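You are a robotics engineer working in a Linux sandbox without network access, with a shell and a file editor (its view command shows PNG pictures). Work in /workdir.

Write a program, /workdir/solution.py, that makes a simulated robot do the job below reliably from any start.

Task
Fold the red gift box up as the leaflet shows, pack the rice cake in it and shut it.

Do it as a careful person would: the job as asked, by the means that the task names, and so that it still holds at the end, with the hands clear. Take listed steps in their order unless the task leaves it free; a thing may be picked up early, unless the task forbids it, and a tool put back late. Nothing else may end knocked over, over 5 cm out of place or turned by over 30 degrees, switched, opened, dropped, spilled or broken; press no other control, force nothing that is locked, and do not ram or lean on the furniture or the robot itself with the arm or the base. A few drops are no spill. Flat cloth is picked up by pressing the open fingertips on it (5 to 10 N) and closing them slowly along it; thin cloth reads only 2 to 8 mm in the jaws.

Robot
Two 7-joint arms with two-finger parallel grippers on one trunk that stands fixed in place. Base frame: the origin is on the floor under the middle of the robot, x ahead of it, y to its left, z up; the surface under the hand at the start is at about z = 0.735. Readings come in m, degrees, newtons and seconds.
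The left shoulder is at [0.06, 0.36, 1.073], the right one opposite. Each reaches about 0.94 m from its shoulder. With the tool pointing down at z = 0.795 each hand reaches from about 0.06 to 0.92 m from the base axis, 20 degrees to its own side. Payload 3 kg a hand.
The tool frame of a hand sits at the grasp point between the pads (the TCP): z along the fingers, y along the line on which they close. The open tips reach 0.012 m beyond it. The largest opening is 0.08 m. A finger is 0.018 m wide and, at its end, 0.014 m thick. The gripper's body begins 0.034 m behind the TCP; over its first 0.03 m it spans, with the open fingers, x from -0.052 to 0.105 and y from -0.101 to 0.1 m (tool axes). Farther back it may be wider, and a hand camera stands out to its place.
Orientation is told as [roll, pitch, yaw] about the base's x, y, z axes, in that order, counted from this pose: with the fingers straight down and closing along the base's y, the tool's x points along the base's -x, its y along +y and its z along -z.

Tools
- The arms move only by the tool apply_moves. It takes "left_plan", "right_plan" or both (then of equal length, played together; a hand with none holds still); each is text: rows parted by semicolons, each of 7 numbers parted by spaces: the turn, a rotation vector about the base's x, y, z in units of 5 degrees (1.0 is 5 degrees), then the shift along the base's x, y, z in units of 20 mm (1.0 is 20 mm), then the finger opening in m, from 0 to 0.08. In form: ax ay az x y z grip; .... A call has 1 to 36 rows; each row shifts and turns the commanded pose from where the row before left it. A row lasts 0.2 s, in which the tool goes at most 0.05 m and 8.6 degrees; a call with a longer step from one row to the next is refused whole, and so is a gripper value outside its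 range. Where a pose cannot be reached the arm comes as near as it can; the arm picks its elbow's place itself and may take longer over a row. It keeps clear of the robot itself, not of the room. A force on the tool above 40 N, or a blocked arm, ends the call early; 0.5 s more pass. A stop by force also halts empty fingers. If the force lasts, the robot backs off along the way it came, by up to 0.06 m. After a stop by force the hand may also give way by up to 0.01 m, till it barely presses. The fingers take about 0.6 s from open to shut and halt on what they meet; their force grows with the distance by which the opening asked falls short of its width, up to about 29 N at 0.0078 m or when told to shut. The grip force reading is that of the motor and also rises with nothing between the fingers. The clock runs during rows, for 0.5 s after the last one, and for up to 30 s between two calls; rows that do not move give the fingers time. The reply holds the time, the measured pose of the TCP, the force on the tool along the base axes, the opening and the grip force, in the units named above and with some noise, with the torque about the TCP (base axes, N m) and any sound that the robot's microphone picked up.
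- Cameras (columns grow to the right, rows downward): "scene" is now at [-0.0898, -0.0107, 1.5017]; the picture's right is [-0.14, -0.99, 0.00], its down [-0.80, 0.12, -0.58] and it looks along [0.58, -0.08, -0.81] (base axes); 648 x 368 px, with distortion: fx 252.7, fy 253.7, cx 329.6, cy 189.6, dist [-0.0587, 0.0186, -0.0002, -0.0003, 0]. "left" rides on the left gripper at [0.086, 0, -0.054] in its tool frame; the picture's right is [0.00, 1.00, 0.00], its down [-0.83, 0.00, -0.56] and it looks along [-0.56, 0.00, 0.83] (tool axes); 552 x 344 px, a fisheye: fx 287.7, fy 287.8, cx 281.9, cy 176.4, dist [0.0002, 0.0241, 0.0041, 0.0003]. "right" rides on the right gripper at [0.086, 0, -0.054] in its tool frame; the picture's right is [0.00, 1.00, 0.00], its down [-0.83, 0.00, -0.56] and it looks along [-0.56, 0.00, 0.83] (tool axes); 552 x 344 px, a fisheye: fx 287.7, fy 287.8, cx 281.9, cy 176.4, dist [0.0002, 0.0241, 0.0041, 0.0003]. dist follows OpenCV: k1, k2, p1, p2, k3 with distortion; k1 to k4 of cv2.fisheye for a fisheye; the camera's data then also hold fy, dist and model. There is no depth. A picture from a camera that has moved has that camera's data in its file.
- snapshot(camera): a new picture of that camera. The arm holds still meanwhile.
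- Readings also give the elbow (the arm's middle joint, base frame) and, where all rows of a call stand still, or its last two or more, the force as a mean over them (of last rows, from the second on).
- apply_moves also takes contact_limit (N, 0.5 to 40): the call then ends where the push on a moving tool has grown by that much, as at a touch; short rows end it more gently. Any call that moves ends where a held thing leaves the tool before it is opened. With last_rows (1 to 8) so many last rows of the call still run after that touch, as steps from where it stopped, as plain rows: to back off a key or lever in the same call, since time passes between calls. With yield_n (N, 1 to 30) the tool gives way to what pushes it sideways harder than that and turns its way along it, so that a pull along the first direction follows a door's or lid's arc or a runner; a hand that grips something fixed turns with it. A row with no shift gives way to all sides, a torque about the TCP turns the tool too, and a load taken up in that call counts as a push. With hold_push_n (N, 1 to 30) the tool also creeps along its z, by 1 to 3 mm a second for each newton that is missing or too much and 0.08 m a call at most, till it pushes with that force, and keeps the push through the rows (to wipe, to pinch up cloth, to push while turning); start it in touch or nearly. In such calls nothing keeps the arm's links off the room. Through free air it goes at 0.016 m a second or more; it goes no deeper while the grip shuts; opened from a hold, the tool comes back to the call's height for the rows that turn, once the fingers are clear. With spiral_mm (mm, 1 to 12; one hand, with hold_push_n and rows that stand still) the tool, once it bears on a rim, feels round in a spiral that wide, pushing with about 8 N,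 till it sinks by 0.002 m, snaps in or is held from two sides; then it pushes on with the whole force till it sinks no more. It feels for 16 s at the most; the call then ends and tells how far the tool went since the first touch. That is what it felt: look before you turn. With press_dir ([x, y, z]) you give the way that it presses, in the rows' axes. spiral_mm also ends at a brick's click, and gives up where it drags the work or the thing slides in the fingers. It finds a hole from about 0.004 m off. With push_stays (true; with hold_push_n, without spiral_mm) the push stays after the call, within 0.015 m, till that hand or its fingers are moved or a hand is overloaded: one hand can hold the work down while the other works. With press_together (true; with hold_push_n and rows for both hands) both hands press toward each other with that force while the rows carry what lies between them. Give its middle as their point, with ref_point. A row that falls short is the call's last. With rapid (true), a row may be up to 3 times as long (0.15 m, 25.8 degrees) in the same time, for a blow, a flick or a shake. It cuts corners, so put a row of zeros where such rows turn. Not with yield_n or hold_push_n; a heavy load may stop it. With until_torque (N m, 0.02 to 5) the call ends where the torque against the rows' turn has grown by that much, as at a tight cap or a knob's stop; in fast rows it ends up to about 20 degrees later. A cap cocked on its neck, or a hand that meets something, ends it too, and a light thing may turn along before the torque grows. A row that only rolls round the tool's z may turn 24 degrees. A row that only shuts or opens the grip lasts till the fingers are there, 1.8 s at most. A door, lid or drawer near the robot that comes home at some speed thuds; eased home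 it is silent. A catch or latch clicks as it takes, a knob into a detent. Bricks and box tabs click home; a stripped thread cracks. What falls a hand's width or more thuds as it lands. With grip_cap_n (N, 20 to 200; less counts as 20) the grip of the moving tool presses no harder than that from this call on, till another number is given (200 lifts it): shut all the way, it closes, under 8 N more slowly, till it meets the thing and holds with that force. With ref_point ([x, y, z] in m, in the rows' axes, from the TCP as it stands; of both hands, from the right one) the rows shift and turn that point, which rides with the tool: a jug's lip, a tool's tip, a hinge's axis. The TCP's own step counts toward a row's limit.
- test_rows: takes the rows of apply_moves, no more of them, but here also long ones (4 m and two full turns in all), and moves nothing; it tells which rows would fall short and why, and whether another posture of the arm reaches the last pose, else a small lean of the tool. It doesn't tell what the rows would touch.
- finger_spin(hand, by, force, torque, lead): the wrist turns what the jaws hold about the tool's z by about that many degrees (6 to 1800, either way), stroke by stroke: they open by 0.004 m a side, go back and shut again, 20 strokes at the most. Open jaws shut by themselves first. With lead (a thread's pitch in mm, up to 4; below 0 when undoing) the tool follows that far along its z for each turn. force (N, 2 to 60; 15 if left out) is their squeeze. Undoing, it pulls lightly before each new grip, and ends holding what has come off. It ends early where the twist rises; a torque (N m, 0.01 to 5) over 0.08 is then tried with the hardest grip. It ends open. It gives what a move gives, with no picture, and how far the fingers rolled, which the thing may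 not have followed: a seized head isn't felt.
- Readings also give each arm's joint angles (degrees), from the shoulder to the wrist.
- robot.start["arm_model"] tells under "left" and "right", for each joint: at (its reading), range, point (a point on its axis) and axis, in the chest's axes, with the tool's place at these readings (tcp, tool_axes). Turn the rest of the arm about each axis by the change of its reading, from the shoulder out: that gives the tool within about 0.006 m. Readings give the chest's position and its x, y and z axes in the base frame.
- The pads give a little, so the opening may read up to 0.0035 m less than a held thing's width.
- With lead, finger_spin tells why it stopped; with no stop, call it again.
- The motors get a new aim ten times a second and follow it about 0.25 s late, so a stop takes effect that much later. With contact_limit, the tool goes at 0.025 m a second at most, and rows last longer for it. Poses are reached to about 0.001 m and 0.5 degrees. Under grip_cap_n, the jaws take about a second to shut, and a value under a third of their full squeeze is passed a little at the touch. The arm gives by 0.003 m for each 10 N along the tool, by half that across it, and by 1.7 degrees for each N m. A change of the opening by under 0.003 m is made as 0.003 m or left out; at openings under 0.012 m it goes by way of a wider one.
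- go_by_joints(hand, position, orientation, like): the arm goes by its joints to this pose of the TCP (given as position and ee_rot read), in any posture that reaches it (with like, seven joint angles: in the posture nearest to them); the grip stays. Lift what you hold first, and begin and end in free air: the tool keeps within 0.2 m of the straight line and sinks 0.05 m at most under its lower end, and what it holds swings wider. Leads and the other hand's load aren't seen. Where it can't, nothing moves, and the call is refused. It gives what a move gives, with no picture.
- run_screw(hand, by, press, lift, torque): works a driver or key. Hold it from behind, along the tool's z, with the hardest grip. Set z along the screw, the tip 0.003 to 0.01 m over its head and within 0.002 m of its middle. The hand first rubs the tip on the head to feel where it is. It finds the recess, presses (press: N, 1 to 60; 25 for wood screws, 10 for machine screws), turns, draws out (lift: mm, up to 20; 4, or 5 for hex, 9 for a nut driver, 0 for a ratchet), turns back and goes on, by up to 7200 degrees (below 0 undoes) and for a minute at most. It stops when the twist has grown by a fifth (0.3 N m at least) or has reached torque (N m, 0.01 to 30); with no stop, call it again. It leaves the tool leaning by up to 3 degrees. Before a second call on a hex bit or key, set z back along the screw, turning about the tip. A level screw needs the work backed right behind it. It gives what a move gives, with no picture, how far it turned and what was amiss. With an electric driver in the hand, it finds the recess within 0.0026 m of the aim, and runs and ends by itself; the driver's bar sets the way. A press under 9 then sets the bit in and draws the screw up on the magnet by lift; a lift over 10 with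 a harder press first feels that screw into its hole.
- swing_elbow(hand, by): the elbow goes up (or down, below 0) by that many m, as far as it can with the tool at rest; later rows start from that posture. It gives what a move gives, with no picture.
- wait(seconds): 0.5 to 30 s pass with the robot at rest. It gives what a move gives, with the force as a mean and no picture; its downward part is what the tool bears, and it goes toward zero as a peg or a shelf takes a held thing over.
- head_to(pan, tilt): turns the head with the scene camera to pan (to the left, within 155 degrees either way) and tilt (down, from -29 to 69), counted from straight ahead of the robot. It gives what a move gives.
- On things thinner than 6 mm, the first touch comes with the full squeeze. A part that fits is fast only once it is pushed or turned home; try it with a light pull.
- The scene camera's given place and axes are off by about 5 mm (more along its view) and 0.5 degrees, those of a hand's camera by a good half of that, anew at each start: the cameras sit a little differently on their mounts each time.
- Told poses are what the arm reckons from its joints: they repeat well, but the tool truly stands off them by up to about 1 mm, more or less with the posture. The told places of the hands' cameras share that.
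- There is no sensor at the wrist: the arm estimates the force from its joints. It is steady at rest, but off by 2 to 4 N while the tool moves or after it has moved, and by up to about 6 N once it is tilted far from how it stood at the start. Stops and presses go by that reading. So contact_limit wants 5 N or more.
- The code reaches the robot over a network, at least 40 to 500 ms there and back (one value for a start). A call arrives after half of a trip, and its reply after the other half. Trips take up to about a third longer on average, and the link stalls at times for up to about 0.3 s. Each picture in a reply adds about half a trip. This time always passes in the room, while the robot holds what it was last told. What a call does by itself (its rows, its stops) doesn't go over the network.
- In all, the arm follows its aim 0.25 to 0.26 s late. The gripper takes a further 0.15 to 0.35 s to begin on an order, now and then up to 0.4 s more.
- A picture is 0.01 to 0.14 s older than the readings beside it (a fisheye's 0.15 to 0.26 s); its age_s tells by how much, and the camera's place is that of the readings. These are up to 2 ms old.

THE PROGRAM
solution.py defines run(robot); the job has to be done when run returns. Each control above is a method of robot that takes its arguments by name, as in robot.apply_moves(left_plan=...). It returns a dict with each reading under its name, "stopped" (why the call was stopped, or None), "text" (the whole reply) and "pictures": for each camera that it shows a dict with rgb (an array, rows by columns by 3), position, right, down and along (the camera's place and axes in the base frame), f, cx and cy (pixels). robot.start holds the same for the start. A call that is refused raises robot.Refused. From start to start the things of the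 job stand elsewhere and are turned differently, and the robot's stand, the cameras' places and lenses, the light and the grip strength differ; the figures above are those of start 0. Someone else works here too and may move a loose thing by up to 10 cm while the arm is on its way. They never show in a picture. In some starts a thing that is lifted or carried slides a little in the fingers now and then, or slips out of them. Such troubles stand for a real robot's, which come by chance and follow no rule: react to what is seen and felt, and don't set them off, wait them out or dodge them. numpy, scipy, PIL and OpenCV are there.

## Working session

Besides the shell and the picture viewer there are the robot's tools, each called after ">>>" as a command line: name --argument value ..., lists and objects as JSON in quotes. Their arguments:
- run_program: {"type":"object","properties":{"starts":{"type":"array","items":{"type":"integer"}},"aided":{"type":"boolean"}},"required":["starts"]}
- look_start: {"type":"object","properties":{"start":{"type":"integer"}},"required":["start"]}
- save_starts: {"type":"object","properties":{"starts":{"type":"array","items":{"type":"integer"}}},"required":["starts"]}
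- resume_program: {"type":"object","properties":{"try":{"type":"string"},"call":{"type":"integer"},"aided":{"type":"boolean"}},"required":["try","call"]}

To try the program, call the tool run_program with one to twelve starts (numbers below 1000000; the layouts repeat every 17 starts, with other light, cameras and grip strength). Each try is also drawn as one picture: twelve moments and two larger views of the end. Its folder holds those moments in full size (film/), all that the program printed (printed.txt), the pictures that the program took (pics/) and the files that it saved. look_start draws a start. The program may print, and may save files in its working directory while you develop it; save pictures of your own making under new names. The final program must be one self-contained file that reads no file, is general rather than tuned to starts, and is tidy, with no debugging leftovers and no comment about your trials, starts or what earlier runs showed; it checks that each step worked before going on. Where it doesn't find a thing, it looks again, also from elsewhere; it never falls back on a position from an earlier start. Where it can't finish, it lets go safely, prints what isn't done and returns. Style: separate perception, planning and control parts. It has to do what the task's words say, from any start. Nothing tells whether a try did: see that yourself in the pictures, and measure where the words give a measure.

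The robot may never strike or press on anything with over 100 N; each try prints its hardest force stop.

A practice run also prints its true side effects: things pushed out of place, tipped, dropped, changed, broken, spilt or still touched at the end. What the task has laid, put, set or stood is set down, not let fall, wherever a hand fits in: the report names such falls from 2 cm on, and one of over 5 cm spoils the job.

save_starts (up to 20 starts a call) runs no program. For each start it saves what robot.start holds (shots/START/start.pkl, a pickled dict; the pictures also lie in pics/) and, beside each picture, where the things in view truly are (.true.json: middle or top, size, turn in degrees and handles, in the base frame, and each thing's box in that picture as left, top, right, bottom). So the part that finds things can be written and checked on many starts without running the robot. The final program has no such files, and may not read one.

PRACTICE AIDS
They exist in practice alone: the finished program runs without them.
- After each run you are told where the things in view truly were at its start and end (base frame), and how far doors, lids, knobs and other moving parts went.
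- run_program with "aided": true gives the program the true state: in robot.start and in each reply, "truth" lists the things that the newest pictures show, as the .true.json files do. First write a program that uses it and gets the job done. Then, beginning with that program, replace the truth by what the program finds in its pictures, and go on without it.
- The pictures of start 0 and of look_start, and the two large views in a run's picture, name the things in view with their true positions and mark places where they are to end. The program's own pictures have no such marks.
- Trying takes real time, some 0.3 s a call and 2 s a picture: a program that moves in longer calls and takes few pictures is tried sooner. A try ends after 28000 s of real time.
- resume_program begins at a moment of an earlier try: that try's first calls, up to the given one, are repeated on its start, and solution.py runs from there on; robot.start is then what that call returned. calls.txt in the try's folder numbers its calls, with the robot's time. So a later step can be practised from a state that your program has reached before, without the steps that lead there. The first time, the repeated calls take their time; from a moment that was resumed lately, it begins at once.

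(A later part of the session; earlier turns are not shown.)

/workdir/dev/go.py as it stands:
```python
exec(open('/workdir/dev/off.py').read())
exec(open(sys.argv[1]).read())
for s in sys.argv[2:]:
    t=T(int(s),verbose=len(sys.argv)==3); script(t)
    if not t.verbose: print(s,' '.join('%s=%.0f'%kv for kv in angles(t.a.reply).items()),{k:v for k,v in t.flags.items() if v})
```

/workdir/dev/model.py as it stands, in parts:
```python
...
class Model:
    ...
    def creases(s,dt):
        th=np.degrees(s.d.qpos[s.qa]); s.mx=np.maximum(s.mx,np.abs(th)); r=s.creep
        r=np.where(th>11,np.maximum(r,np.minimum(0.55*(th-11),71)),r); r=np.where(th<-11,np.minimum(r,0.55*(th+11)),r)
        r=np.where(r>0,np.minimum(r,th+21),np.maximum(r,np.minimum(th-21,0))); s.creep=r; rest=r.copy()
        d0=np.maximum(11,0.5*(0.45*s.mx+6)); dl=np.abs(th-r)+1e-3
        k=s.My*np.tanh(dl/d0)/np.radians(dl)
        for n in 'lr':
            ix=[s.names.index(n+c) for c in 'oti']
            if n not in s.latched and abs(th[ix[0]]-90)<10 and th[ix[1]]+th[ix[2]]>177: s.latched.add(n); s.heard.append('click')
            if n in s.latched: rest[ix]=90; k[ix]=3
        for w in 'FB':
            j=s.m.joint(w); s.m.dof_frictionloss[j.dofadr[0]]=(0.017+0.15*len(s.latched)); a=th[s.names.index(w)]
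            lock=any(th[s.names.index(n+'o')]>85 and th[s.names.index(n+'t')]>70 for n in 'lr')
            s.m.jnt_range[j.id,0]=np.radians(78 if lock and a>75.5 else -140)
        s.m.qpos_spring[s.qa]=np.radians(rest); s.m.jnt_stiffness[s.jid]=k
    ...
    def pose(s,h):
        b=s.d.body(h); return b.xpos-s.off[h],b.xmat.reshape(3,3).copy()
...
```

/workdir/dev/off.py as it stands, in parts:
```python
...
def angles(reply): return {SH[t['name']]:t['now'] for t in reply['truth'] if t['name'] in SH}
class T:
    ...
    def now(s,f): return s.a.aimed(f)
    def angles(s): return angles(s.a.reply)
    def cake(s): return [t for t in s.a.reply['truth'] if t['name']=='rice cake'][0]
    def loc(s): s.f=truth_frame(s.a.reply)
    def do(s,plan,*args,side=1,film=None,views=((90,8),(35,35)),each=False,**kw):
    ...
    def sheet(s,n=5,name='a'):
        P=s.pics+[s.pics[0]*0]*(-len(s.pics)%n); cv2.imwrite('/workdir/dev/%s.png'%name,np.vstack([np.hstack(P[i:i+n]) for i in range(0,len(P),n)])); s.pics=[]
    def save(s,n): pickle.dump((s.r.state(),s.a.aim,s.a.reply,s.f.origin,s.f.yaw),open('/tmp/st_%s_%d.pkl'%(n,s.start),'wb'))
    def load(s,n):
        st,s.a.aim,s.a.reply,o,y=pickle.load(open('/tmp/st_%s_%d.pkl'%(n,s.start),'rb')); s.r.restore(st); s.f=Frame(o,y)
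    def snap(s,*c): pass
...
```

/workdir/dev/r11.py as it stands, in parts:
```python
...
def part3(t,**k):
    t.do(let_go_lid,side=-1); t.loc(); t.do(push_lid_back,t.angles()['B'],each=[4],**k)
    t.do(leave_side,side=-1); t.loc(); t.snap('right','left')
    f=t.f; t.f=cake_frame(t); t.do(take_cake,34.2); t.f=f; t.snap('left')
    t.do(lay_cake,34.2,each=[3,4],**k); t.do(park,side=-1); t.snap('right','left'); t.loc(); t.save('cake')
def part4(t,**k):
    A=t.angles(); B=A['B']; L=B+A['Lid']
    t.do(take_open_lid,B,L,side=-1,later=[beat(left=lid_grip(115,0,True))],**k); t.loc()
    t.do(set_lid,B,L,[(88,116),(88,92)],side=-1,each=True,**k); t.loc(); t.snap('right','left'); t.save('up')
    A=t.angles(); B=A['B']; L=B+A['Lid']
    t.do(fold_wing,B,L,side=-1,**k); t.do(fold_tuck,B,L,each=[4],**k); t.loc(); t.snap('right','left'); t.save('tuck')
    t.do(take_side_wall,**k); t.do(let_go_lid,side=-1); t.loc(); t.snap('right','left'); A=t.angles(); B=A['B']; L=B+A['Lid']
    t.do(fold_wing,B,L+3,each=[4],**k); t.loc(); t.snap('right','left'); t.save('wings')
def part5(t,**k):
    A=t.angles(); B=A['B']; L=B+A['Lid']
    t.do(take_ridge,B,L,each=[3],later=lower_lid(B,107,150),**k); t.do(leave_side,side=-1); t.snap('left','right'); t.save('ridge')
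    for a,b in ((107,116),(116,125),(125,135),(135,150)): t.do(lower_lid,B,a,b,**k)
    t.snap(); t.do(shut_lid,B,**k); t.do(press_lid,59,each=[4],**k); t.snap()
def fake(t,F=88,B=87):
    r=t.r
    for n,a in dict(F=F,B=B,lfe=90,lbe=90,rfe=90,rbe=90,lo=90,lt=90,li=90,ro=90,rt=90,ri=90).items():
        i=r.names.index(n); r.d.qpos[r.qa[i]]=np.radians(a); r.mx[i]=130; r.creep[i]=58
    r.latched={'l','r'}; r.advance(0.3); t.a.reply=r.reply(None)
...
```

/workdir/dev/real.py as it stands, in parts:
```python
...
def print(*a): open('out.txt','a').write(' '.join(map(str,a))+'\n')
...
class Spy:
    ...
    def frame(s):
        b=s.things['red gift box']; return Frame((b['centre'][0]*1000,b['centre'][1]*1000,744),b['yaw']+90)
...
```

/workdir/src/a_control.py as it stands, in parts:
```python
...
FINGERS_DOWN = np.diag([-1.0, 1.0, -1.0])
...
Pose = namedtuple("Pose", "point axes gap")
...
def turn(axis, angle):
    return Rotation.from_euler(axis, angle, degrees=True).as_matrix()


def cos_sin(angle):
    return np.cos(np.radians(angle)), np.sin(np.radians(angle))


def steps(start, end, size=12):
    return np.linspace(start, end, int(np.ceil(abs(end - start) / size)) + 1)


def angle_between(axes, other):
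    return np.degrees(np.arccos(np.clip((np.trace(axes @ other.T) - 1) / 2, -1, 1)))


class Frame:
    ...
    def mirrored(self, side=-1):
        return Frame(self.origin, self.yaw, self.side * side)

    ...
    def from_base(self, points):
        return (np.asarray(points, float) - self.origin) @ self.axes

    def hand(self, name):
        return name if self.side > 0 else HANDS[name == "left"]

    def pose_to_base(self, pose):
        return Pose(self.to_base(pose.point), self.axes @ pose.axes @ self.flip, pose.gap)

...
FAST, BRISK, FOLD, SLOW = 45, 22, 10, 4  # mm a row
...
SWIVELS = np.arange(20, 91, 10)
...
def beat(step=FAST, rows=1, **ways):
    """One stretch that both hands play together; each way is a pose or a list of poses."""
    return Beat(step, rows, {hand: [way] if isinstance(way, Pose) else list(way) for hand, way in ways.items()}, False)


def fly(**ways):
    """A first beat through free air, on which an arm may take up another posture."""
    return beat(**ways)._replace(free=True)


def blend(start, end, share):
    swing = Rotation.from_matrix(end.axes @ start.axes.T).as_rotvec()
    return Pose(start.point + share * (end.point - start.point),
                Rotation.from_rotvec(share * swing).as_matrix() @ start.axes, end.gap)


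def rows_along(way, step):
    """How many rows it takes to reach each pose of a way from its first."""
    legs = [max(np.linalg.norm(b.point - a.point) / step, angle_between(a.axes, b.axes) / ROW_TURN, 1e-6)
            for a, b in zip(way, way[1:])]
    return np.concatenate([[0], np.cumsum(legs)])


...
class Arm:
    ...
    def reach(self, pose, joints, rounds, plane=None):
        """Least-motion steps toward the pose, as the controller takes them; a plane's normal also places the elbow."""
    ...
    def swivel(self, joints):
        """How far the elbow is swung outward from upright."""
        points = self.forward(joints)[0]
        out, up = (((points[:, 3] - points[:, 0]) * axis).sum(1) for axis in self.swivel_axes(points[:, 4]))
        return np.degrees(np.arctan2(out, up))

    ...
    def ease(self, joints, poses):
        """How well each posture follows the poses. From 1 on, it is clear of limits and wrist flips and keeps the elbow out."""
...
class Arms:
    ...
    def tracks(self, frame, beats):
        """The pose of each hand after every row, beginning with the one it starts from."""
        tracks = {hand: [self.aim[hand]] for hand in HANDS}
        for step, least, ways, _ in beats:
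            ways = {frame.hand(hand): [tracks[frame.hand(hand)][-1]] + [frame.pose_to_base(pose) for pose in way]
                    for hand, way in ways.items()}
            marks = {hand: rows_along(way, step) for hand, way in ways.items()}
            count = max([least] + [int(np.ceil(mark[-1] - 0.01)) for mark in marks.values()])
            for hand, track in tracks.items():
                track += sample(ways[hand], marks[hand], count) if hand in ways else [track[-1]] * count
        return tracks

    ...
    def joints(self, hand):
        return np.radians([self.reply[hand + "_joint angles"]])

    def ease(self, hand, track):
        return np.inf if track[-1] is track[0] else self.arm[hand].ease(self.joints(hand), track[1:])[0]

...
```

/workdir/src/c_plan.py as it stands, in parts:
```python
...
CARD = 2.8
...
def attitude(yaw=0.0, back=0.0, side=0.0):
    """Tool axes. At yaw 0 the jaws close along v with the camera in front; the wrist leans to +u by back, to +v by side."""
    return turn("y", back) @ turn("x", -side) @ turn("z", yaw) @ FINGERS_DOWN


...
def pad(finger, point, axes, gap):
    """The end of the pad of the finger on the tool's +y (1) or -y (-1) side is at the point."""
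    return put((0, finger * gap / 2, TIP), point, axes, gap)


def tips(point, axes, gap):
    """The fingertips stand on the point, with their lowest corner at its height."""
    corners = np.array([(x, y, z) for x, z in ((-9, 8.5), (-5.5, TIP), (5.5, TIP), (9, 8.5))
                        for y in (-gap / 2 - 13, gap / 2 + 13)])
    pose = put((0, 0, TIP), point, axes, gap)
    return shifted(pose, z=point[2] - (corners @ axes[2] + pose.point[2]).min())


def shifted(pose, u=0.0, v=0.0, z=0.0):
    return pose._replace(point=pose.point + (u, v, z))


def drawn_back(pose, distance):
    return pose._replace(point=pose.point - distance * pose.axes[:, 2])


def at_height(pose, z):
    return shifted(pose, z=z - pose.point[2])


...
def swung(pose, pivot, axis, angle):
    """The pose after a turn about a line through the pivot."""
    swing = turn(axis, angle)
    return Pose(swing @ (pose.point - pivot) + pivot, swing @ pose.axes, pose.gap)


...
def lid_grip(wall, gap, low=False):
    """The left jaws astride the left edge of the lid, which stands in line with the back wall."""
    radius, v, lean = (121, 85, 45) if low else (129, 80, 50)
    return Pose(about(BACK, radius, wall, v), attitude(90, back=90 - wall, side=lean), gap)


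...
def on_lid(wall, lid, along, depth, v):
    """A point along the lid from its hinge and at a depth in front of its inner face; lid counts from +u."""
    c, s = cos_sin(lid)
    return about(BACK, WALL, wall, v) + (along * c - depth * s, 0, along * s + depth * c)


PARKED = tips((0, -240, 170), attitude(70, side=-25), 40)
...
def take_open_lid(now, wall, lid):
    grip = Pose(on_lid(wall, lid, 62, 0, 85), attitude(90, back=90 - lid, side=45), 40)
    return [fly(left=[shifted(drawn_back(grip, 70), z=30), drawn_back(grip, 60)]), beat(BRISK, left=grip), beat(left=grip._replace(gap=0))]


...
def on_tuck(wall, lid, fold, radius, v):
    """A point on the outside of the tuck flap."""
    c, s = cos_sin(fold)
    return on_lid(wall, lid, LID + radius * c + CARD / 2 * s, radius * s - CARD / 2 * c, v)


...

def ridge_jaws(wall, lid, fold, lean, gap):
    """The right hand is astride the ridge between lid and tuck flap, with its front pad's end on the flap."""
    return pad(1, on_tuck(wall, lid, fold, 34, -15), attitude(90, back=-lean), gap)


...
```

View /workdir/dev/a.png

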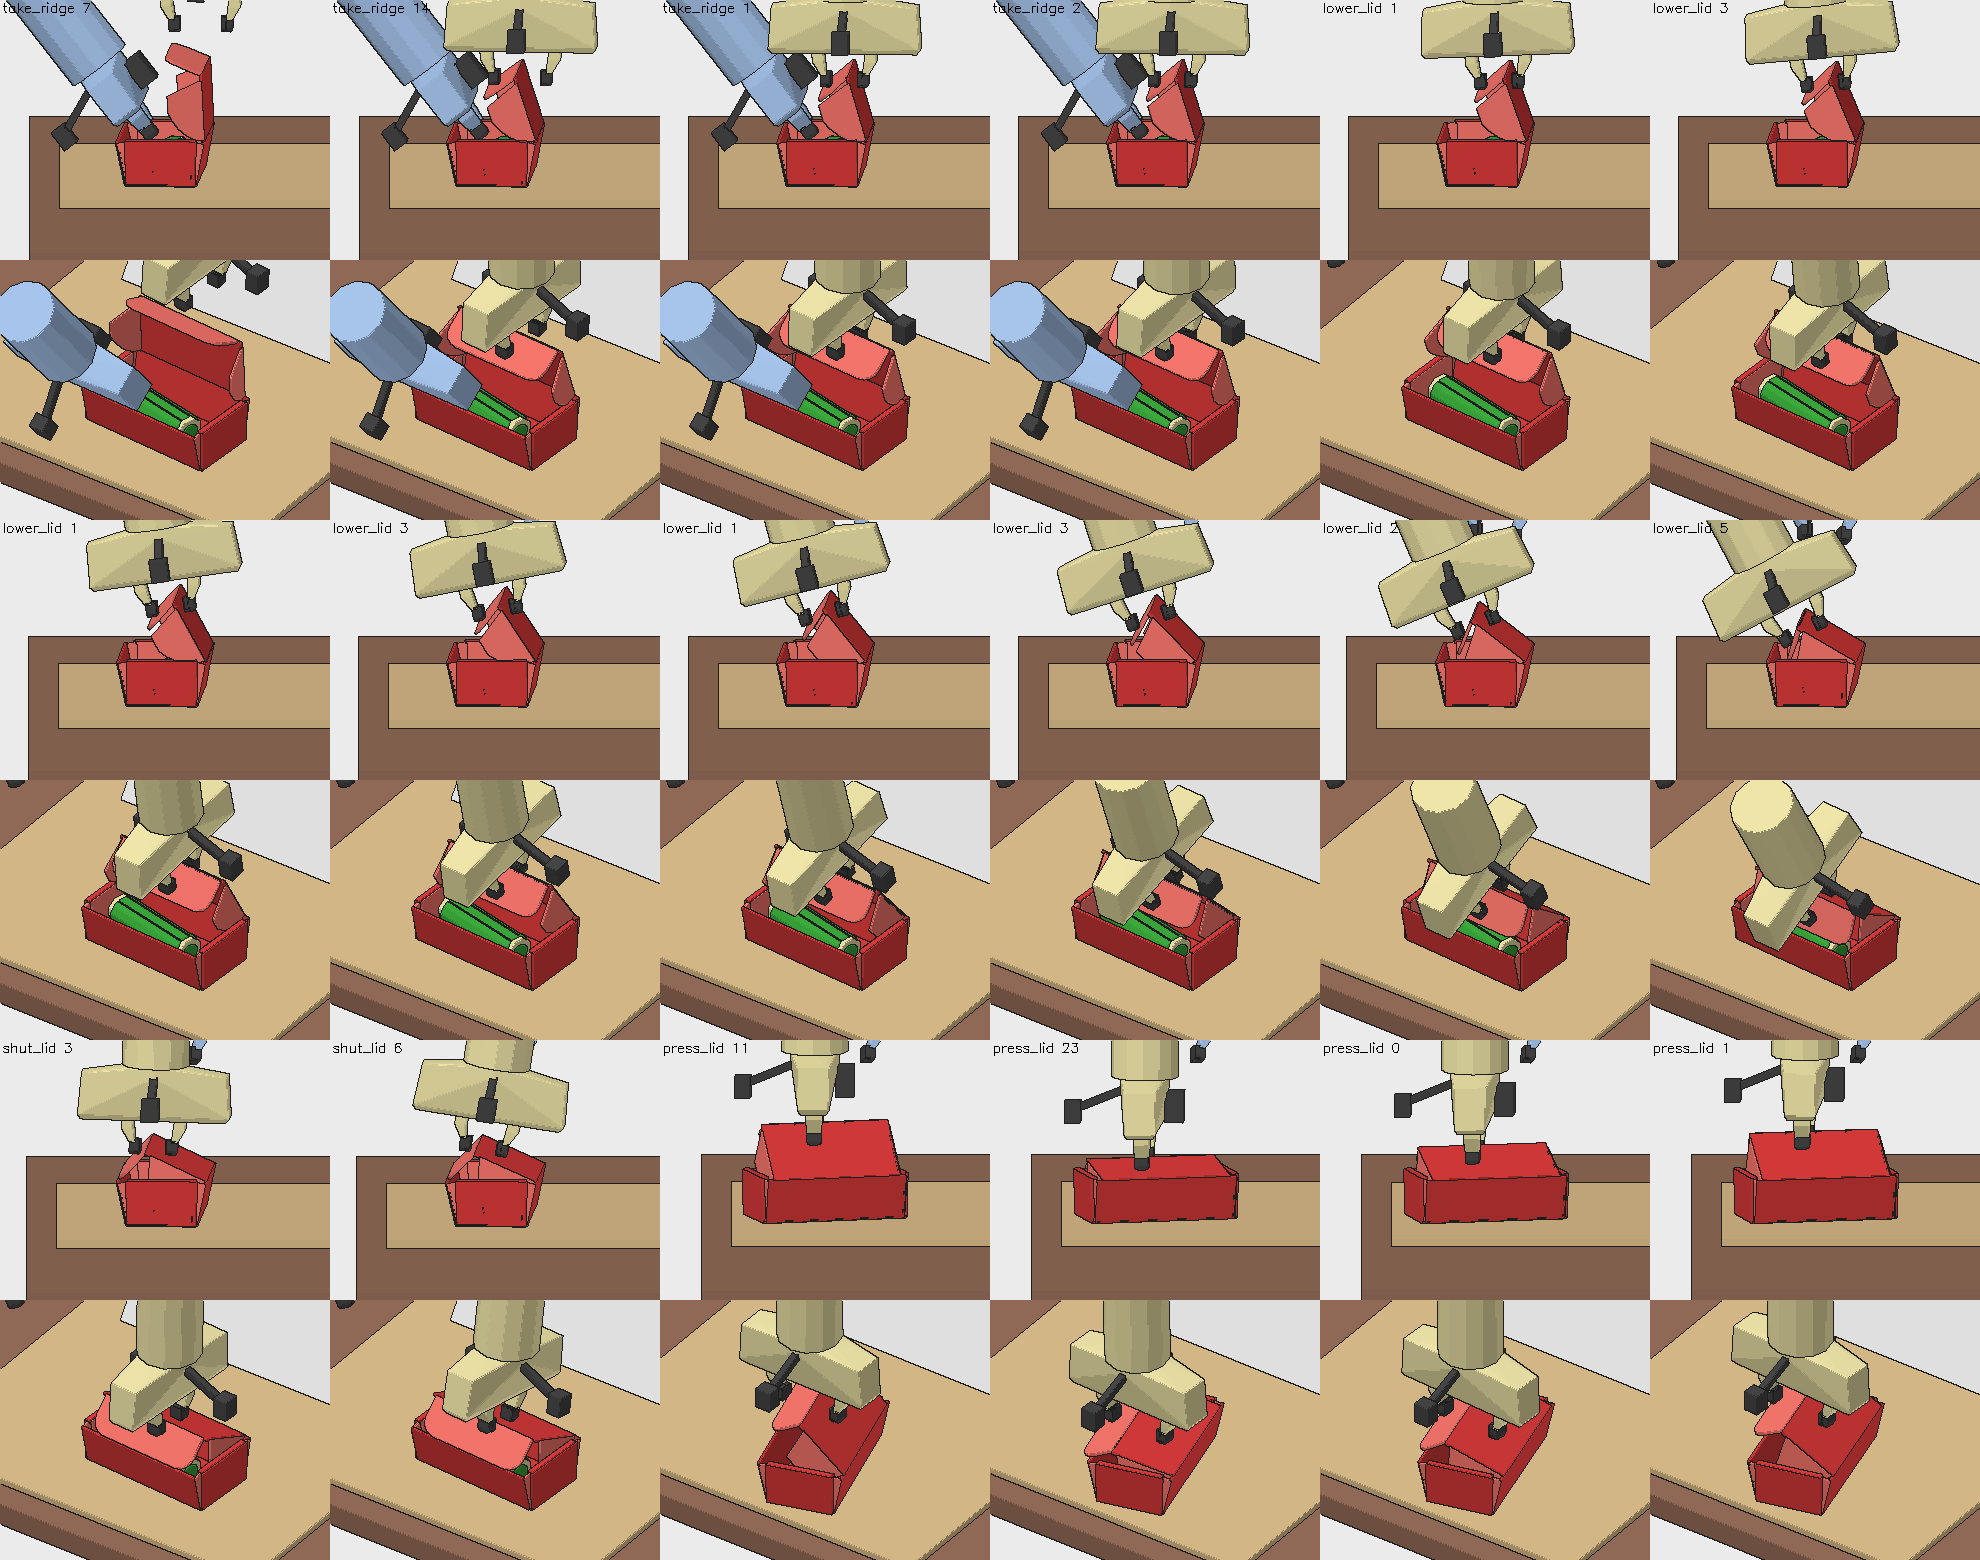

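```bash
cd /workdir; cat > dev/x.py <<'EOF'
exec(open('/workdir/dev/r11.py').read())
def script(t):
    t.load('cake'); f=t.f.mirrored(); arm=t.a.arm['right']
    beats=take_open_lid(t.now(f),79,35); q=t.a.joints('right'); print(arm.swivel(q))
    for bs in (beats[:1],beats,beats+[beat(left=lid_grip(115,0,True))]):
        tr=t.a.tracks(f,bs)['right']; P=np.vstack([q]+[arm.swung(tr[0],q,s) for s in SWIVELS]); print(np.round(arm.ease(P,tr)*10))
    tr=t.a.tracks(f,beats)['right']; j=P[[1,3]]
    for p in tr: j=arm.reach(p,j,3)[0]; print(*np.degrees(j),arm.swivel(j))
EOF
python3 dev/go.py dev/x.py 8
```

```text
[67.]
[-15. -15.  -9.  -5.  -8. -12. -16. -19. -23.]
[-19. -15.  -9.  -6. -11. -16. -20. -24. -28.]
[-39. -33. -35. -36. -37. -38. -39. -40. -41.]
[-142.   22.  115.  154.    5.   44.  -92.] [-131.   41.  100.  153.  -22.   47.  -71.] [20. 40.]
[-137.   24.  110.  153.    7.   43. -101.] [-128.   44.   97.  153.  -24.   46.  -78.] [22. 44.]
[-132.   26.  105.  153.    9.   42. -109.] [-126.   48.   94.  152.  -25.   45.  -84.] [25. 48.]
[-127.   28.   99.  152.    9.   41. -117.] [-123.   52.   91.  151.  -26.   45.  -91.] [28. 52.]
[-122.   31.   94.  150.    9.   41. -125.] [-121.   56.   89.  149.  -27.   45.  -98.] [32. 56.]
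[-118.   35.   90.  149.    7.   42. -131.] [-119.   60.   86.  148.  -28.   46. -105.] [35. 60.]
[-115.   39.   86.  147.    6.   43. -138.] [-117.   64.   84.  146.  -29.   48. -112.] [39. 64.]
[-112.   44.   83.  145.    4.   45. -144.] [-115.   68.   83.  143.  -30.   50. -119.] [43. 68.]
[-109.   48.   81.  142.    2.   47. -150.] [-113.   72.   82.  141.  -30.   53. -126.] [47. 71.]
[-106.   52.   79.  140.   -0.   49. -156.] [-110.   76.   81.  138.  -31.   56. -133.] [51. 75.]
[-103.   56.   77.  136.   -2.   52. -162.] [-108.   80.   81.  135.  -31.   59. -140.] [54. 78.]
[-101.   60.   76.  133.   -4.   56. -167.] [-106.   84.   80.  132.  -31.   63. -147.] [57. 81.]
[ -98.   63.   75.  130.   -6.   59. -173.] [-103.   87.   80.  128.  -31.   67. -154.] [60. 84.]
[ -95.   67.   74.  126.   -8.   63. -179.] [-100.   90.   81.  124.  -31.   71. -161.] [63. 86.]
[ -92.   70.   74.  122.  -10.   68. -185.] [ -97.   92.   81.  120.  -31.   75. -168.] [66. 89.]
[ -89.   73.   74.  118.  -11.   72. -190.] [ -94.   94.   82.  116.  -31.   79. -175.] [68. 91.]
[ -86.   76.   74.  113.  -13.   76. -196.] [ -90.   96.   83.  112.  -32.   83. -182.] [70. 92.]
[ -83.   78.   75.  109.  -15.   81. -202.] [ -86.   98.   84.  108.  -32.   88. -189.] [72. 94.]
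[ -80.   80.   75.  105.  -17.   85. -209.] [ -83.   99.   85.  103.  -33.   92. -196.] [74. 95.]
[ -76.   82.   76.  100.  -19.   89. -215.] [ -79.  100.   87.   99.  -34.   96. -204.] [76. 96.]
[ -73.   84.   77.   96.  -21.   93. -221.] [ -75.  100.   88.   95.  -35.  100. -211.] [77. 97.]
[ -72.   86.   75.   96.  -23.   92. -224.] [ -74.  102.   85.   94.  -37.   99. -214.] [77. 97.]
[ -72.   86.   74.   99.  -24.   89. -224.] [ -75.  103.   84.   98.  -38.   97. -213.] [78. 97.]
[ -73.   87.   73.  103.  -24.   86. -223.] [ -76.  104.   83.  101.  -39.   94. -213.] [78. 98.]
[ -74.   87.   73.  106.  -25.   84. -223.] [ -77.  105.   82.  104.  -41.   92. -212.] [78. 98.]
[ -74.   87.   73.  106.  -25.   84. -223.] [ -77.  105.   82.  104.  -41.   92. -212.] [78. 98.]
```

```bash
cd /workdir; python3 - <<'EOF'
s=open('/workdir/src/a_control.py').read()
old=s[s.index('def blend('):s.index('def rows_along')]
new='''def tilt_and_twist(axes):
    rotation = Rotation.from_matrix(axes @ FINGERS_DOWN)
    _, _, z, w = rotation.as_quat()
    twist = (2 * np.arctan2(z, w) + np.pi) % (2 * np.pi) - np.pi
    return np.append((rotation * Rotation.from_euler("z", -twist)).as_rotvec()[:2], twist)


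def blend(start, end, share):
    """A pose between two others; the hand never twists the far way round, where the wrist's range ends."""
    x, y, twist = (1 - share) * tilt_and_twist(start.axes) + share * tilt_and_twist(end.axes)
    axes = (Rotation.from_rotvec([x, y, 0]) * Rotation.from_euler("z", twist)).as_matrix() @ FINGERS_DOWN
    return Pose(start.point + share * (end.point - start.point), axes, end.gap)


def refined(way):
    return [way[0]] + [blend(a, b, share) for a, b in zip(way, way[1:])
                       for share in np.linspace(0, 1, 2 + int(angle_between(a.axes, b.axes) / 20))[1:]]


'''
s=s.replace(old,new)
s=s.replace('''            ways = {frame.hand(hand): [tracks[frame.hand(hand)][-1]] + [frame.pose_to_base(pose) for pose in way]
''','''            ways = {frame.hand(hand): refined([tracks[frame.hand(hand)][-1]] + [frame.pose_to_base(pose) for pose in way])
''')
open('/workdir/src/a_control.py','w').write(s)
s=open('/workdir/src/c_plan.py').read()
i=s.index('def ridge_jaws'); 
s=s[:i]+'''RIDGE_GAP = 31


def ridge_jaws(wall, lid, fold, lean, gap, radius=34):
    """The right hand is astride the ridge between lid and tuck flap, with its front pad's end on the flap."""
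    return pad(1, on_tuck(wall, lid, fold, radius, -15), attitude(90, back=-lean), gap)


def take_ridge(now, wall, lid):
    start = ridge_jaws(wall, lid, 62, 0, 56)
    return [fly(right=[at_height(now["right"], 210), shifted(start, z=35)]), beat(BRISK, right=start),
            beat(FOLD, right=[ridge_jaws(wall, *angles, 0, 56) for angles in ((lid + 2, 90), (102, 105), (107, 120))]),
            beat(right=ridge_jaws(wall, 107, 126, 0, RIDGE_GAP), rows=3)]


def lower_lid(wall, start, end):
    return [beat(SLOW, right=[ridge_jaws(wall, lid, 126, np.interp(lid, (107, 148), (0, 28)), RIDGE_GAP) for lid in steps(start, end, 8)[1:]])]


def tuck_in(wall):
    """The front finger stays over the front wall and guides the flap in, while the hand rocks back and its rear finger pushes the lid down."""
    def jaws(lid, fold):
        c, s = cos_sin(lid + fold)
        radius = (on_tuck(wall, lid, fold, 0, 0)[2] - 68) / -s
        height = (on_tuck(wall, lid, fold, radius, 0) - on_lid(wall, lid, 0, -CARD / 2, 0)) @ (turn("y", -lid) @ [0, 0, -1])
        return ridge_jaws(wall, lid, fold, 180 - lid + np.degrees(np.arcsin(min(1, -height / RIDGE_GAP))) * TUNE, RIDGE_GAP, radius)
    return [beat(SLOW, right=[jaws(lid, fold) for lid, fold in ((152, 118), (157, 110), (162, 103), (166, 98))])]


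def press_lid(now, z):
    def presser(z):
        return tips((-30, 0, z), attitude(), 76)
    return [beat(BRISK, right=[at_height(now["right"], 125), presser(115)]), beat(FOLD, right=presser(72)), beat(2, right=presser(z)), beat(rows=2), beat(BRISK, right=presser(100))]
'''
open('/workdir/src/c_plan.py','w').write(s)
EOF
cat > dev/x.py <<'EOF'
def script(t):
    for lid,fold in ((148,126),(150,120),(152,118),(157,110),(162,103),(166,98)):
        wall=87; c, s = cos_sin(lid + fold)
        radius = (on_tuck(wall, lid, fold, 0, 0)[2] - 68) / -s
        p=on_tuck(wall, lid, fold, radius, 0); h=on_lid(wall, lid, 0, -1.4, 0); c,s=cos_sin(lid); depth=(p-h)@[-s,0,c]
        print(lid,fold,radius,p,depth,'lean',[np.degrees(np.arcsin(min(1,depth/g)))-(180-lid) for g in (31,40,50)],on_tuck(wall,lid,fold,52,0))
EOF
python3 dev/go.py dev/x.py 8
```

```text
148 126 39.90544106421184 [-25.   0.  68.] 34.507079342184745 lean [np.float64(58.0), np.float64(27.618496390406627), np.float64(11.641317737920879)] [-24.   0.  56.]
150 120 37.21914255051985 [-30.   0.  68.] 34.332722955824536 lean [np.float64(60.0), np.float64(29.128257608176902), np.float64(13.365860292041468)] [-30.   0.  53.]
152 118 34.47768888869285 [-31.   0.  68.] 32.499252599510555 lean [np.float64(62.0), np.float64(26.339075906435518), np.float64(12.540474867166644)] [-31.   0.  50.]
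157 110 27.5177803892515 [-36.   0.  68.] 27.737083372842758 lean [np.float64(40.47564649895859), np.float64(20.902008308894423), np.float64(10.692923322124543)] [-37.   0.  44.]
162 103 20.2680125922306 [-39.   0.  68.] 21.46347621864111 lean [np.float64(25.818024872564678), np.float64(14.451595565366077), np.float64(7.421211255636514)] [-42.   0.  36.]
166 98 14.268231488950908 [-40.   0.  68.] 15.724216382265165 lean [np.float64(16.47968219637932), np.float64(9.147865583895026), np.float64(4.329685939400246)] [-44.   0.  30.]
```

```bash
cd /workdir; python3 - <<'EOF'
s=open('/workdir/src/c_plan.py').read()
i=s.index('def lower_lid'); j=s.index('def press_lid')
s=s[:i]+'''def lower_lid(wall, start, end):
    return [beat(SLOW, right=[ridge_jaws(wall, lid, 126, np.interp(lid, (107, 148), (0, 28)), RIDGE_GAP) for lid in steps(start, end, 8)[1:]])]


def tuck_in(wall):
    """The front finger stays over the front wall and guides the flap in, while the hand rocks back and its rear finger pushes the lid down."""
    def jaws(lid, fold, lean):
        radius = (RIDGE_GAP * cos_sin(180 - lid + lean)[1] - CARD / 2) / cos_sin(fold)[1]
        return ridge_jaws(wall, lid, fold, lean, RIDGE_GAP, radius)
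    return [beat(SLOW, right=[jaws(*stage) for stage in ((158, 116, 24), (163, 106, 15), (168, 99, 6), (174, 94, -4))])]


'''+s[j:]
open('/workdir/src/c_plan.py','w').write(s)
s=open('/workdir/dev/r11.py').read()
s=s.replace("(135,150)): t.do(lower_lid,B,a,b,**k)","(135,153)): t.do(lower_lid,B,a,b,**k)").replace("t.do(shut_lid,B,**k)","t.do(tuck_in,B,**k)")
open('/workdir/dev/r11.py','w').write(s)
EOF
cat > dev/x.py <<'EOF'
exec(open('/workdir/dev/r11.py').read())
def script(t): t.load('cake'); part4(t); part5(t)
EOF
time python3 dev/go.py dev/x.py 8 | cut -c1-250
```

```text
take_open_lid t=207 d[-0.  0.] y-0.0 t0 |  | HSr=1 Lid/Rtip+=26 Lid/Rtip-=26 Rtip+/rw=6 Rtip-/rw=6 cake/floor=3 lbe/lt=10 lfe/lt=10 rbe/rt=10 rfe/rt=10
set_lid.0 t=210 d[-7.  0.] y-0.6 t1 | B=80 Lid=36 | 
set_lid.1 t=211 d[-7.  0.] y-0.6 t0 | Lid=12 | 
fold_wing t=223 d[-1. -1.] y0.3 t0 | lw=72 | HSl=1 Ltip+/lw=10
fold_tuck.0 t=231 d[-4. -2.] y2.2 t0 | T=129 | HSl=1 Ltip-/T=10
fold_tuck.4 t=232 d[-3. -1.] y0.7 t0 | T=66 | 
take_side_wall t=240 d[ 0. -0.] y0.1 t0 |  | HSl=1 Ltip+/lo=46 Ltip-/li=44 Ltip-/lt=26 lbe/lt=26 lfe/lt=31
let_go_lid t=243 d[-0. -1.] y-0.0 t0 | li=92 | HSr=1 lbe/lt=20
fold_wing.0 t=252 d[2. 3.] y1.4 t0 | rw=138 | cake/li=3 rt/rw=10
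fold_wing.4 t=254 d[-0. -0.] y0.0 t0 | rw=71 | Rtip-/rw=3 lbe/lt=18
take_ridge.0 t=261 d[1. 1.] y0.3 t0 | Lid=29 T=113 lw=79 rw=76 | HSr=1 Ltip-/li=49 Ltip-/lt=37 Rtip+/T=8 lt/lw=9 rbe/rt=15 rfe/rt=24 rt/rw=22
take_ridge.3 t=262 d[1. 1.] y0.4 t0 | T=118 lw=76 | Lid/Rtip-=5 Ltip+/lo=33 Ltip-/li=36 Ltip-/lt=27 lbe/lt=9 lfe/lt=14 rbe/rt=8 rfe/rt=12 rt/rw=8
leave_side t=266 d[1. 1.] y0.4 t0 | rw=77 | 
lower_lid t=267 d[1. 1.] y0.4 t0 | Lid=35 lw=83 rw=83 | Lid/Rtip-=11 li/lw=15 lt/lw=11 ri/rw=15 rt/rw=10
lower_lid t=269 d[1. 1.] y0.4 t0 | Lid=45 lw=86 rw=86 | 
lower_lid t=270 d[2. 1.] y0.3 t0 | Lid=57 | 
lower_lid t=272 d[4. 1.] y0.2 t0 | Lid=77 T=108 | Lid/Rtip-=21 cake/floor=13 core/lw=9
tuck_in t=274 d[2. 1.] y-0.2 t0 | Lid=91 T=79 | F/T=7 cake/floor=5
press_lid.0 t=282 d[12.  1.] y-0.0 t0 | B=78 Lid=98 T=15 | HSr=1 Lid/Rtip-=11 Rtip-/T=11
press_lid.4 t=283 d[14.  1.] y-0.0 t0 | Lid=74 T=37 | 
real	0m12.751s
user	0m12.806s
sys	0m0.072s
```

```bash
cd /workdir; python3 - <<'EOF'
s=open('/workdir/dev/model.py').read()
s=s.replace("s.m.dof_frictionloss[j.dofadr[0]]=(0.017+0.15*len(s.latched)); a=th[s.names.index(w)]","s.m.dof_frictionloss[j.dofadr[0]]=(0.017+0.02*len(s.latched)); a=th[s.names.index(w)]\n            if s.latched and a>70: rest[s.names.index(w)]=87; k[s.names.index(w)]=1.5*len(s.latched)")
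open('/workdir/dev/model.py','w').write(s)
s=open('/workdir/src/c_plan.py').read()
j=s.index('def press_lid')
s=s[:j]+'''def press_lid(now, z):
    """Without leaving the lid, the fingertips slide to its front edge and press it home."""
    def presser(u, z):
        return tips((u, -15, z), attitude(90, back=0), RIDGE_GAP)
    return [beat(2, right=presser(-22, 64)), beat(2, right=presser(-22, z)), beat(rows=2), beat(SLOW, right=presser(-22, 68)), beat(BRISK, right=presser(-22, 110))]
'''
open('/workdir/src/c_plan.py','w').write(s)
s=open('/workdir/dev/r11.py').read()
s=s.replace("t.do(press_lid,59,each=[4],**k)","t.do(press_lid,59,each=[1,3],**k)")
open('/workdir/dev/r11.py','w').write(s)
EOF
cat > dev/x.py <<'EOF'
exec(open('/workdir/dev/r11.py').read())
def script(t): t.load('body'); part3(t); part4(t); print(t.f.from_base(np.array(t.cake()['centre'])*1000)); part5(t,film=1); t.pics=t.pics[3:]; t.sheet(5)
EOF
time python3 dev/go.py dev/x.py 8 | cut -c1-250
```

```text
let_go_lid t=167 d[ 0. -1.] y0.1 t0 | F=80 B=80 | Lid/Rtip+=26 Lid/Rtip-=26 Ltip+/lo=33 Ltip-/li=32 Rtip+/rw=6 Rtip-/rw=5 lbe/li=7 lbe/lt=13 lfe/li=6 lfe/lt=13 rbe/rt=10 rfe/rt=10
push_lid_back.0 t=173 d[-0.  0.] y0.2 t2 | F=87 B=83 Lid=-94 | Rtip+/T=1 Rtip-/T=2
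push_lid_back.4 t=178 d[-0.  0.] y-0.0 t1 | B=87 Lid=-47 | 
leave_side t=182 d[-1.  0.] y-0.1 t0 |  | 
take_cake t=188 d[ 408. -162.] y65.4 t0 |  | Ltip+/core=10 Ltip-/core=10
lay_cake.0 t=193 d[ 0. -0.] y0.0 t0 |  | 
lay_cake.3 t=194 d[ 0. -0.] y-0.0 t0 |  | Ltip-/core=4 cake/floor=41
lay_cake.4 t=196 d[ 0. -0.] y-0.0 t0 |  | cake/floor=3
park t=198 d[ 0. -0.] y-0.0 t0 |  | 
take_open_lid t=207 d[-0.  0.] y-0.0 t0 |  | HSr=1 Lid/Rtip+=26 Lid/Rtip-=26 Rtip+/rw=6 Rtip-/rw=6
set_lid.0 t=210 d[0. 0.] y0.1 t0 | B=89 Lid=26 | 
set_lid.1 t=212 d[0. 0.] y0.1 t0 | Lid=4 | 
fold_wing t=223 d[-1. -0.] y-0.4 t0 | lw=72 | HSl=1 Ltip+/lw=9
fold_tuck.0 t=231 d[-3. -2.] y2.0 t0 | T=128 | HSl=1 Ltip-/T=9
fold_tuck.4 t=232 d[-2. -1.] y0.2 t0 | T=65 | 
take_side_wall t=240 d[-0. -0.] y0.0 t0 |  | F/Lshank-=5 HSl=1 Ltip+/lo=41 Ltip-/li=39
let_go_lid t=243 d[-0. -1.] y0.0 t0 | Lid=8 | HSr=1 Ltip+/lo=46 Ltip-/lt=28
fold_wing.0 t=253 d[2. 3.] y1.3 t1 | B=88 rw=138 | lbe/lo=8
fold_wing.4 t=255 d[-0. -0.] y0.0 t0 | rw=72 | Rtip-/rw=3
[13. -1. 23.]
take_ridge.0 t=261 d[0. 0.] y0.2 t0 | Lid=21 T=113 lw=74 | HSr=1 Rtip+/T=7 rt/rw=8
take_ridge.3 t=262 d[1. 0.] y0.2 t0 | T=119 | Lid/Rtip-=7 Ltip+/lo=39
leave_side t=266 d[1. 0.] y0.2 t0 |  | !Lbody/Rbody=10 F/Lshank-=1 Ltip+/lo=33 Ltip-/li=33
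lower_lid t=268 d[1. 0.] y0.2 t0 | B=89 Lid=23 lw=76 rw=63 rt=94 | lt/lw=21 rbe/ri=12 rfe/ri=6 rt/rw=44
lower_lid t=269 d[0. 0.] y0.1 t0 | Lid=29 lw=85 rfe=100 rbe=100 rw=43 ro=84 rt=95 | B/lt=16 B/rt=17 Lid/Rtip-=16 floor/ri=43 rbe/ri=21 rfe/ri=14 rfe/rt=9 ri/ro=24 ri/rw=10 rt/rw=92
lower_lid t=271 d[0. 0.] y0.1 t0 | Lid=41 T=120 lw=87 rfe=97 rbe=98 rw=20 ro=80 rt=93 ri=91 | rbe/ri=10 rfe/ri=9 ri/ro=18 rt/rw=47
lower_lid t=273 d[2. 0.] y0.1 t3 | Lid=70 T=113 rw=-3 ro=82 | rt/rw=20
tuck_in t=274 d[2. 0.] y0.1 t0 | F=85 Lid=82 T=94 rfe=100 rbe=100 rw=-13 ro=85 | rt/rw=8
press_lid.0 t=276 d[3. 0.] y0.1 t0 | B=87 Lid=88 T=89 rw=-15 | Lid/Rtip-=7 Rtip+/T=3
press_lid.1 t=278 d[3. 0.] y0.1 t0 | Lid=93 T=85 rw=-18 | 
press_lid.3 t=279 d[3. 0.] y0.1 t0 |  | 
real	0m12.928s
user	0m12.960s
sys	0m0.127s
```

```bash
cd /workdir; python3 - <<'EOF'
s=open('/workdir/src/c_plan.py').read()
i=s.index('RIDGE_GAP = 31'); j=s.index('def tuck_in')
s=s[:i]+'''def mirror(pose):
    flip = np.diag([1.0, -1.0, 1.0])
    return Pose(flip @ pose.point, flip @ pose.axes @ flip, pose.gap)


def both(step, way, rows=1):
    """The right hand goes the way, and the left one its mirror image."""
    return beat(step, rows, right=way, left=[mirror(pose) for pose in way])


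def wing_jaws(wall, lid, outward=0.0):
    """The right hand is astride the lid's right edge: the outer fingertip presses the wing in, the inner one lies on the lid."""
    axes = turn("y", 90 - lid) @ turn("z", -45) @ attitude(back=45)
    return pad(-1, on_lid(wall, lid, 58, 22, -84 - outward), axes, 35)


def take_wings(wall, lid):
    near = wing_jaws(wall, lid, 22)
    return [both(FAST, [drawn_back(near, 50)])._replace(free=True), both(BRISK, [near]), both(SLOW, [wing_jaws(wall, lid)])]


def wings_in(wall, start, end):
    return [both(SLOW + 2, [wing_jaws(wall, lid) for lid in steps(start, end, 8)[1:]])]


def let_go_wings(wall, lid):
    return [both(FOLD, [wing_jaws(wall, lid, 4), drawn_back(wing_jaws(wall, lid - 20, 8), 15)]), both(FAST, [drawn_back(wing_jaws(wall, lid - 20, 20), 60)]),
            beat(left=mirror(PARKED))]


RIDGE_GAP = 31


def ridge_jaws(wall, lid, fold, lean, gap, radius=34):
    """The right hand is astride the ridge between lid and tuck flap, with its front pad's end on the flap."""
    return pad(1, on_tuck(wall, lid, fold, radius, -15), attitude(90, back=-lean), gap)


def astride_ridge(wall, lid, fold, radius=38):
    """Both pads' ends lie at the same distance from the ridge."""
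    return ridge_jaws(wall, lid, fold, lid + fold / 2 - 180, 2 * radius * cos_sin(fold / 2)[0] + CARD, radius)


def take_ridge(now, wall, lid):
    start = astride_ridge(wall, lid, 66)
    return [fly(right=[drawn_back(start, 50)]), beat(BRISK, right=drawn_back(start, 8)), beat(SLOW, right=astride_ridge(wall, 138, 72))] + [
        beat(SLOW, 2, right=astride_ridge(wall, *angles)) for angles in ((140, 85), (141, 98), (142, 112), (143, 126))]


def lower_lid(wall):
    return [beat(SLOW, 2, right=ridge_jaws(wall, 144, 128, 28, RIDGE_GAP)), beat(SLOW, right=ridge_jaws(wall, 153, 126, 28, RIDGE_GAP))]


'''+s[j:]
open('/workdir/src/c_plan.py','w').write(s)
s=open('/workdir/dev/r11.py').read()
i=s.index('def part5'); j=s.index('def fake')
s=s[:i]+'''def part5(t,**k):
    t.do(park); t.do(leave_side,side=-1); t.loc(); t.snap('left','right'); A=t.angles(); B=A['B']; L=B+A['Lid']
    t.do(take_wings,B,L,later=wings_in(B,L,147),**k); t.do(wings_in,B,L,120,**k); t.snap('left'); t.do(wings_in,B,120,147,**k); t.do(let_go_wings,B,147,**k); t.loc(); t.snap(); t.save('in')
def part6(t,**k):
    A=t.angles(); B=A['B']; L=B+A['Lid']
    t.do(take_ridge,B,L,each=[3,4,5,6],later=lower_lid(B),**k); t.snap('left','right'); t.save('ridge')
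    t.do(lower_lid,B,each=True,**k); t.snap('left'); t.do(tuck_in,B,**k); t.do(press_lid,59,each=[1,3],**k); t.snap()
'''+s[j:].replace('part5(t)','part5(t); part6(t)')
open('/workdir/dev/r11.py','w').write(s)
EOF
cat > dev/x.py <<'EOF'
exec(open('/workdir/dev/r11.py').read())
def script(t): t.load('wings'); part5(t,film=1); part6(t,film=1); t.pics=t.pics[:5]+t.pics[6:9]+t.pics[10:12]; t.sheet(5)
EOF
time python3 dev/go.py dev/x.py 8 | cut -c1-250
```

```text
park t=256 d[-0.  0.] y-0.0 t0 |  | Ltip+/lo=41 Ltip-/li=38 Ltip-/lt=29 cake/floor=6
leave_side t=260 d[-0.  0.] y0.0 t0 |  | Ltip+/lo=34
take_wings t=270 d[-0. -0.] y0.0 t0 | Lid=10 lw=106 rw=106 | HSl=1 HSr=1 Lid/Ltip-=3 Lid/Rtip+=3 Ltip+/lw=4 Rtip-/rw=4
wings_in t=271 d[-0. -0.] y0.0 t0 | Lid=32 | 
wings_in t=273 d[ 0. -0.] y0.0 t0 | Lid=59 | 
let_go_wings t=278 d[-1.  0.] y0.0 t0 | Lid=28 lw=84 rw=84 | 
take_ridge.0 t=284 d[-0. -0.] y-0.0 t0 | Lid=46 T=73 lw=87 rw=87 | Lid/Rtip-=9 Rtip+/T=3 li/lw=19 ri/rw=20
take_ridge.3 t=286 d[-0. -0.] y-0.0 t0 | Lid=50 T=84 | 
take_ridge.4 t=287 d[ 1. -0.] y0.1 t0 | Lid=52 T=94 | 
take_ridge.5 t=288 d[9. 0.] y0.2 t0 | Lid=56 | 
take_ridge.6 t=289 d[13.  0.] y0.2 t0 | Lid=59 T=102 | 
lower_lid.0 t=290 d[13.  0.] y0.1 t1 | T=108 | 
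lower_lid.1 t=292 d[13.  0.] y0.0 t0 | Lid=69 T=101 | 
tuck_in t=294 d[ 7. -0.] y-0.5 t0 | Lid=83 T=94 | 
press_lid.0 t=295 d[ 7. -0.] y-0.5 t0 | B=87 Lid=89 T=88 | 
press_lid.1 t=297 d[ 7. -0.] y-0.4 t0 | Lid=94 T=85 | 
press_lid.3 t=299 d[ 7. -0.] y-0.4 t0 |  | 
real	0m9.543s
user	0m9.279s
sys	0m0.163s
```

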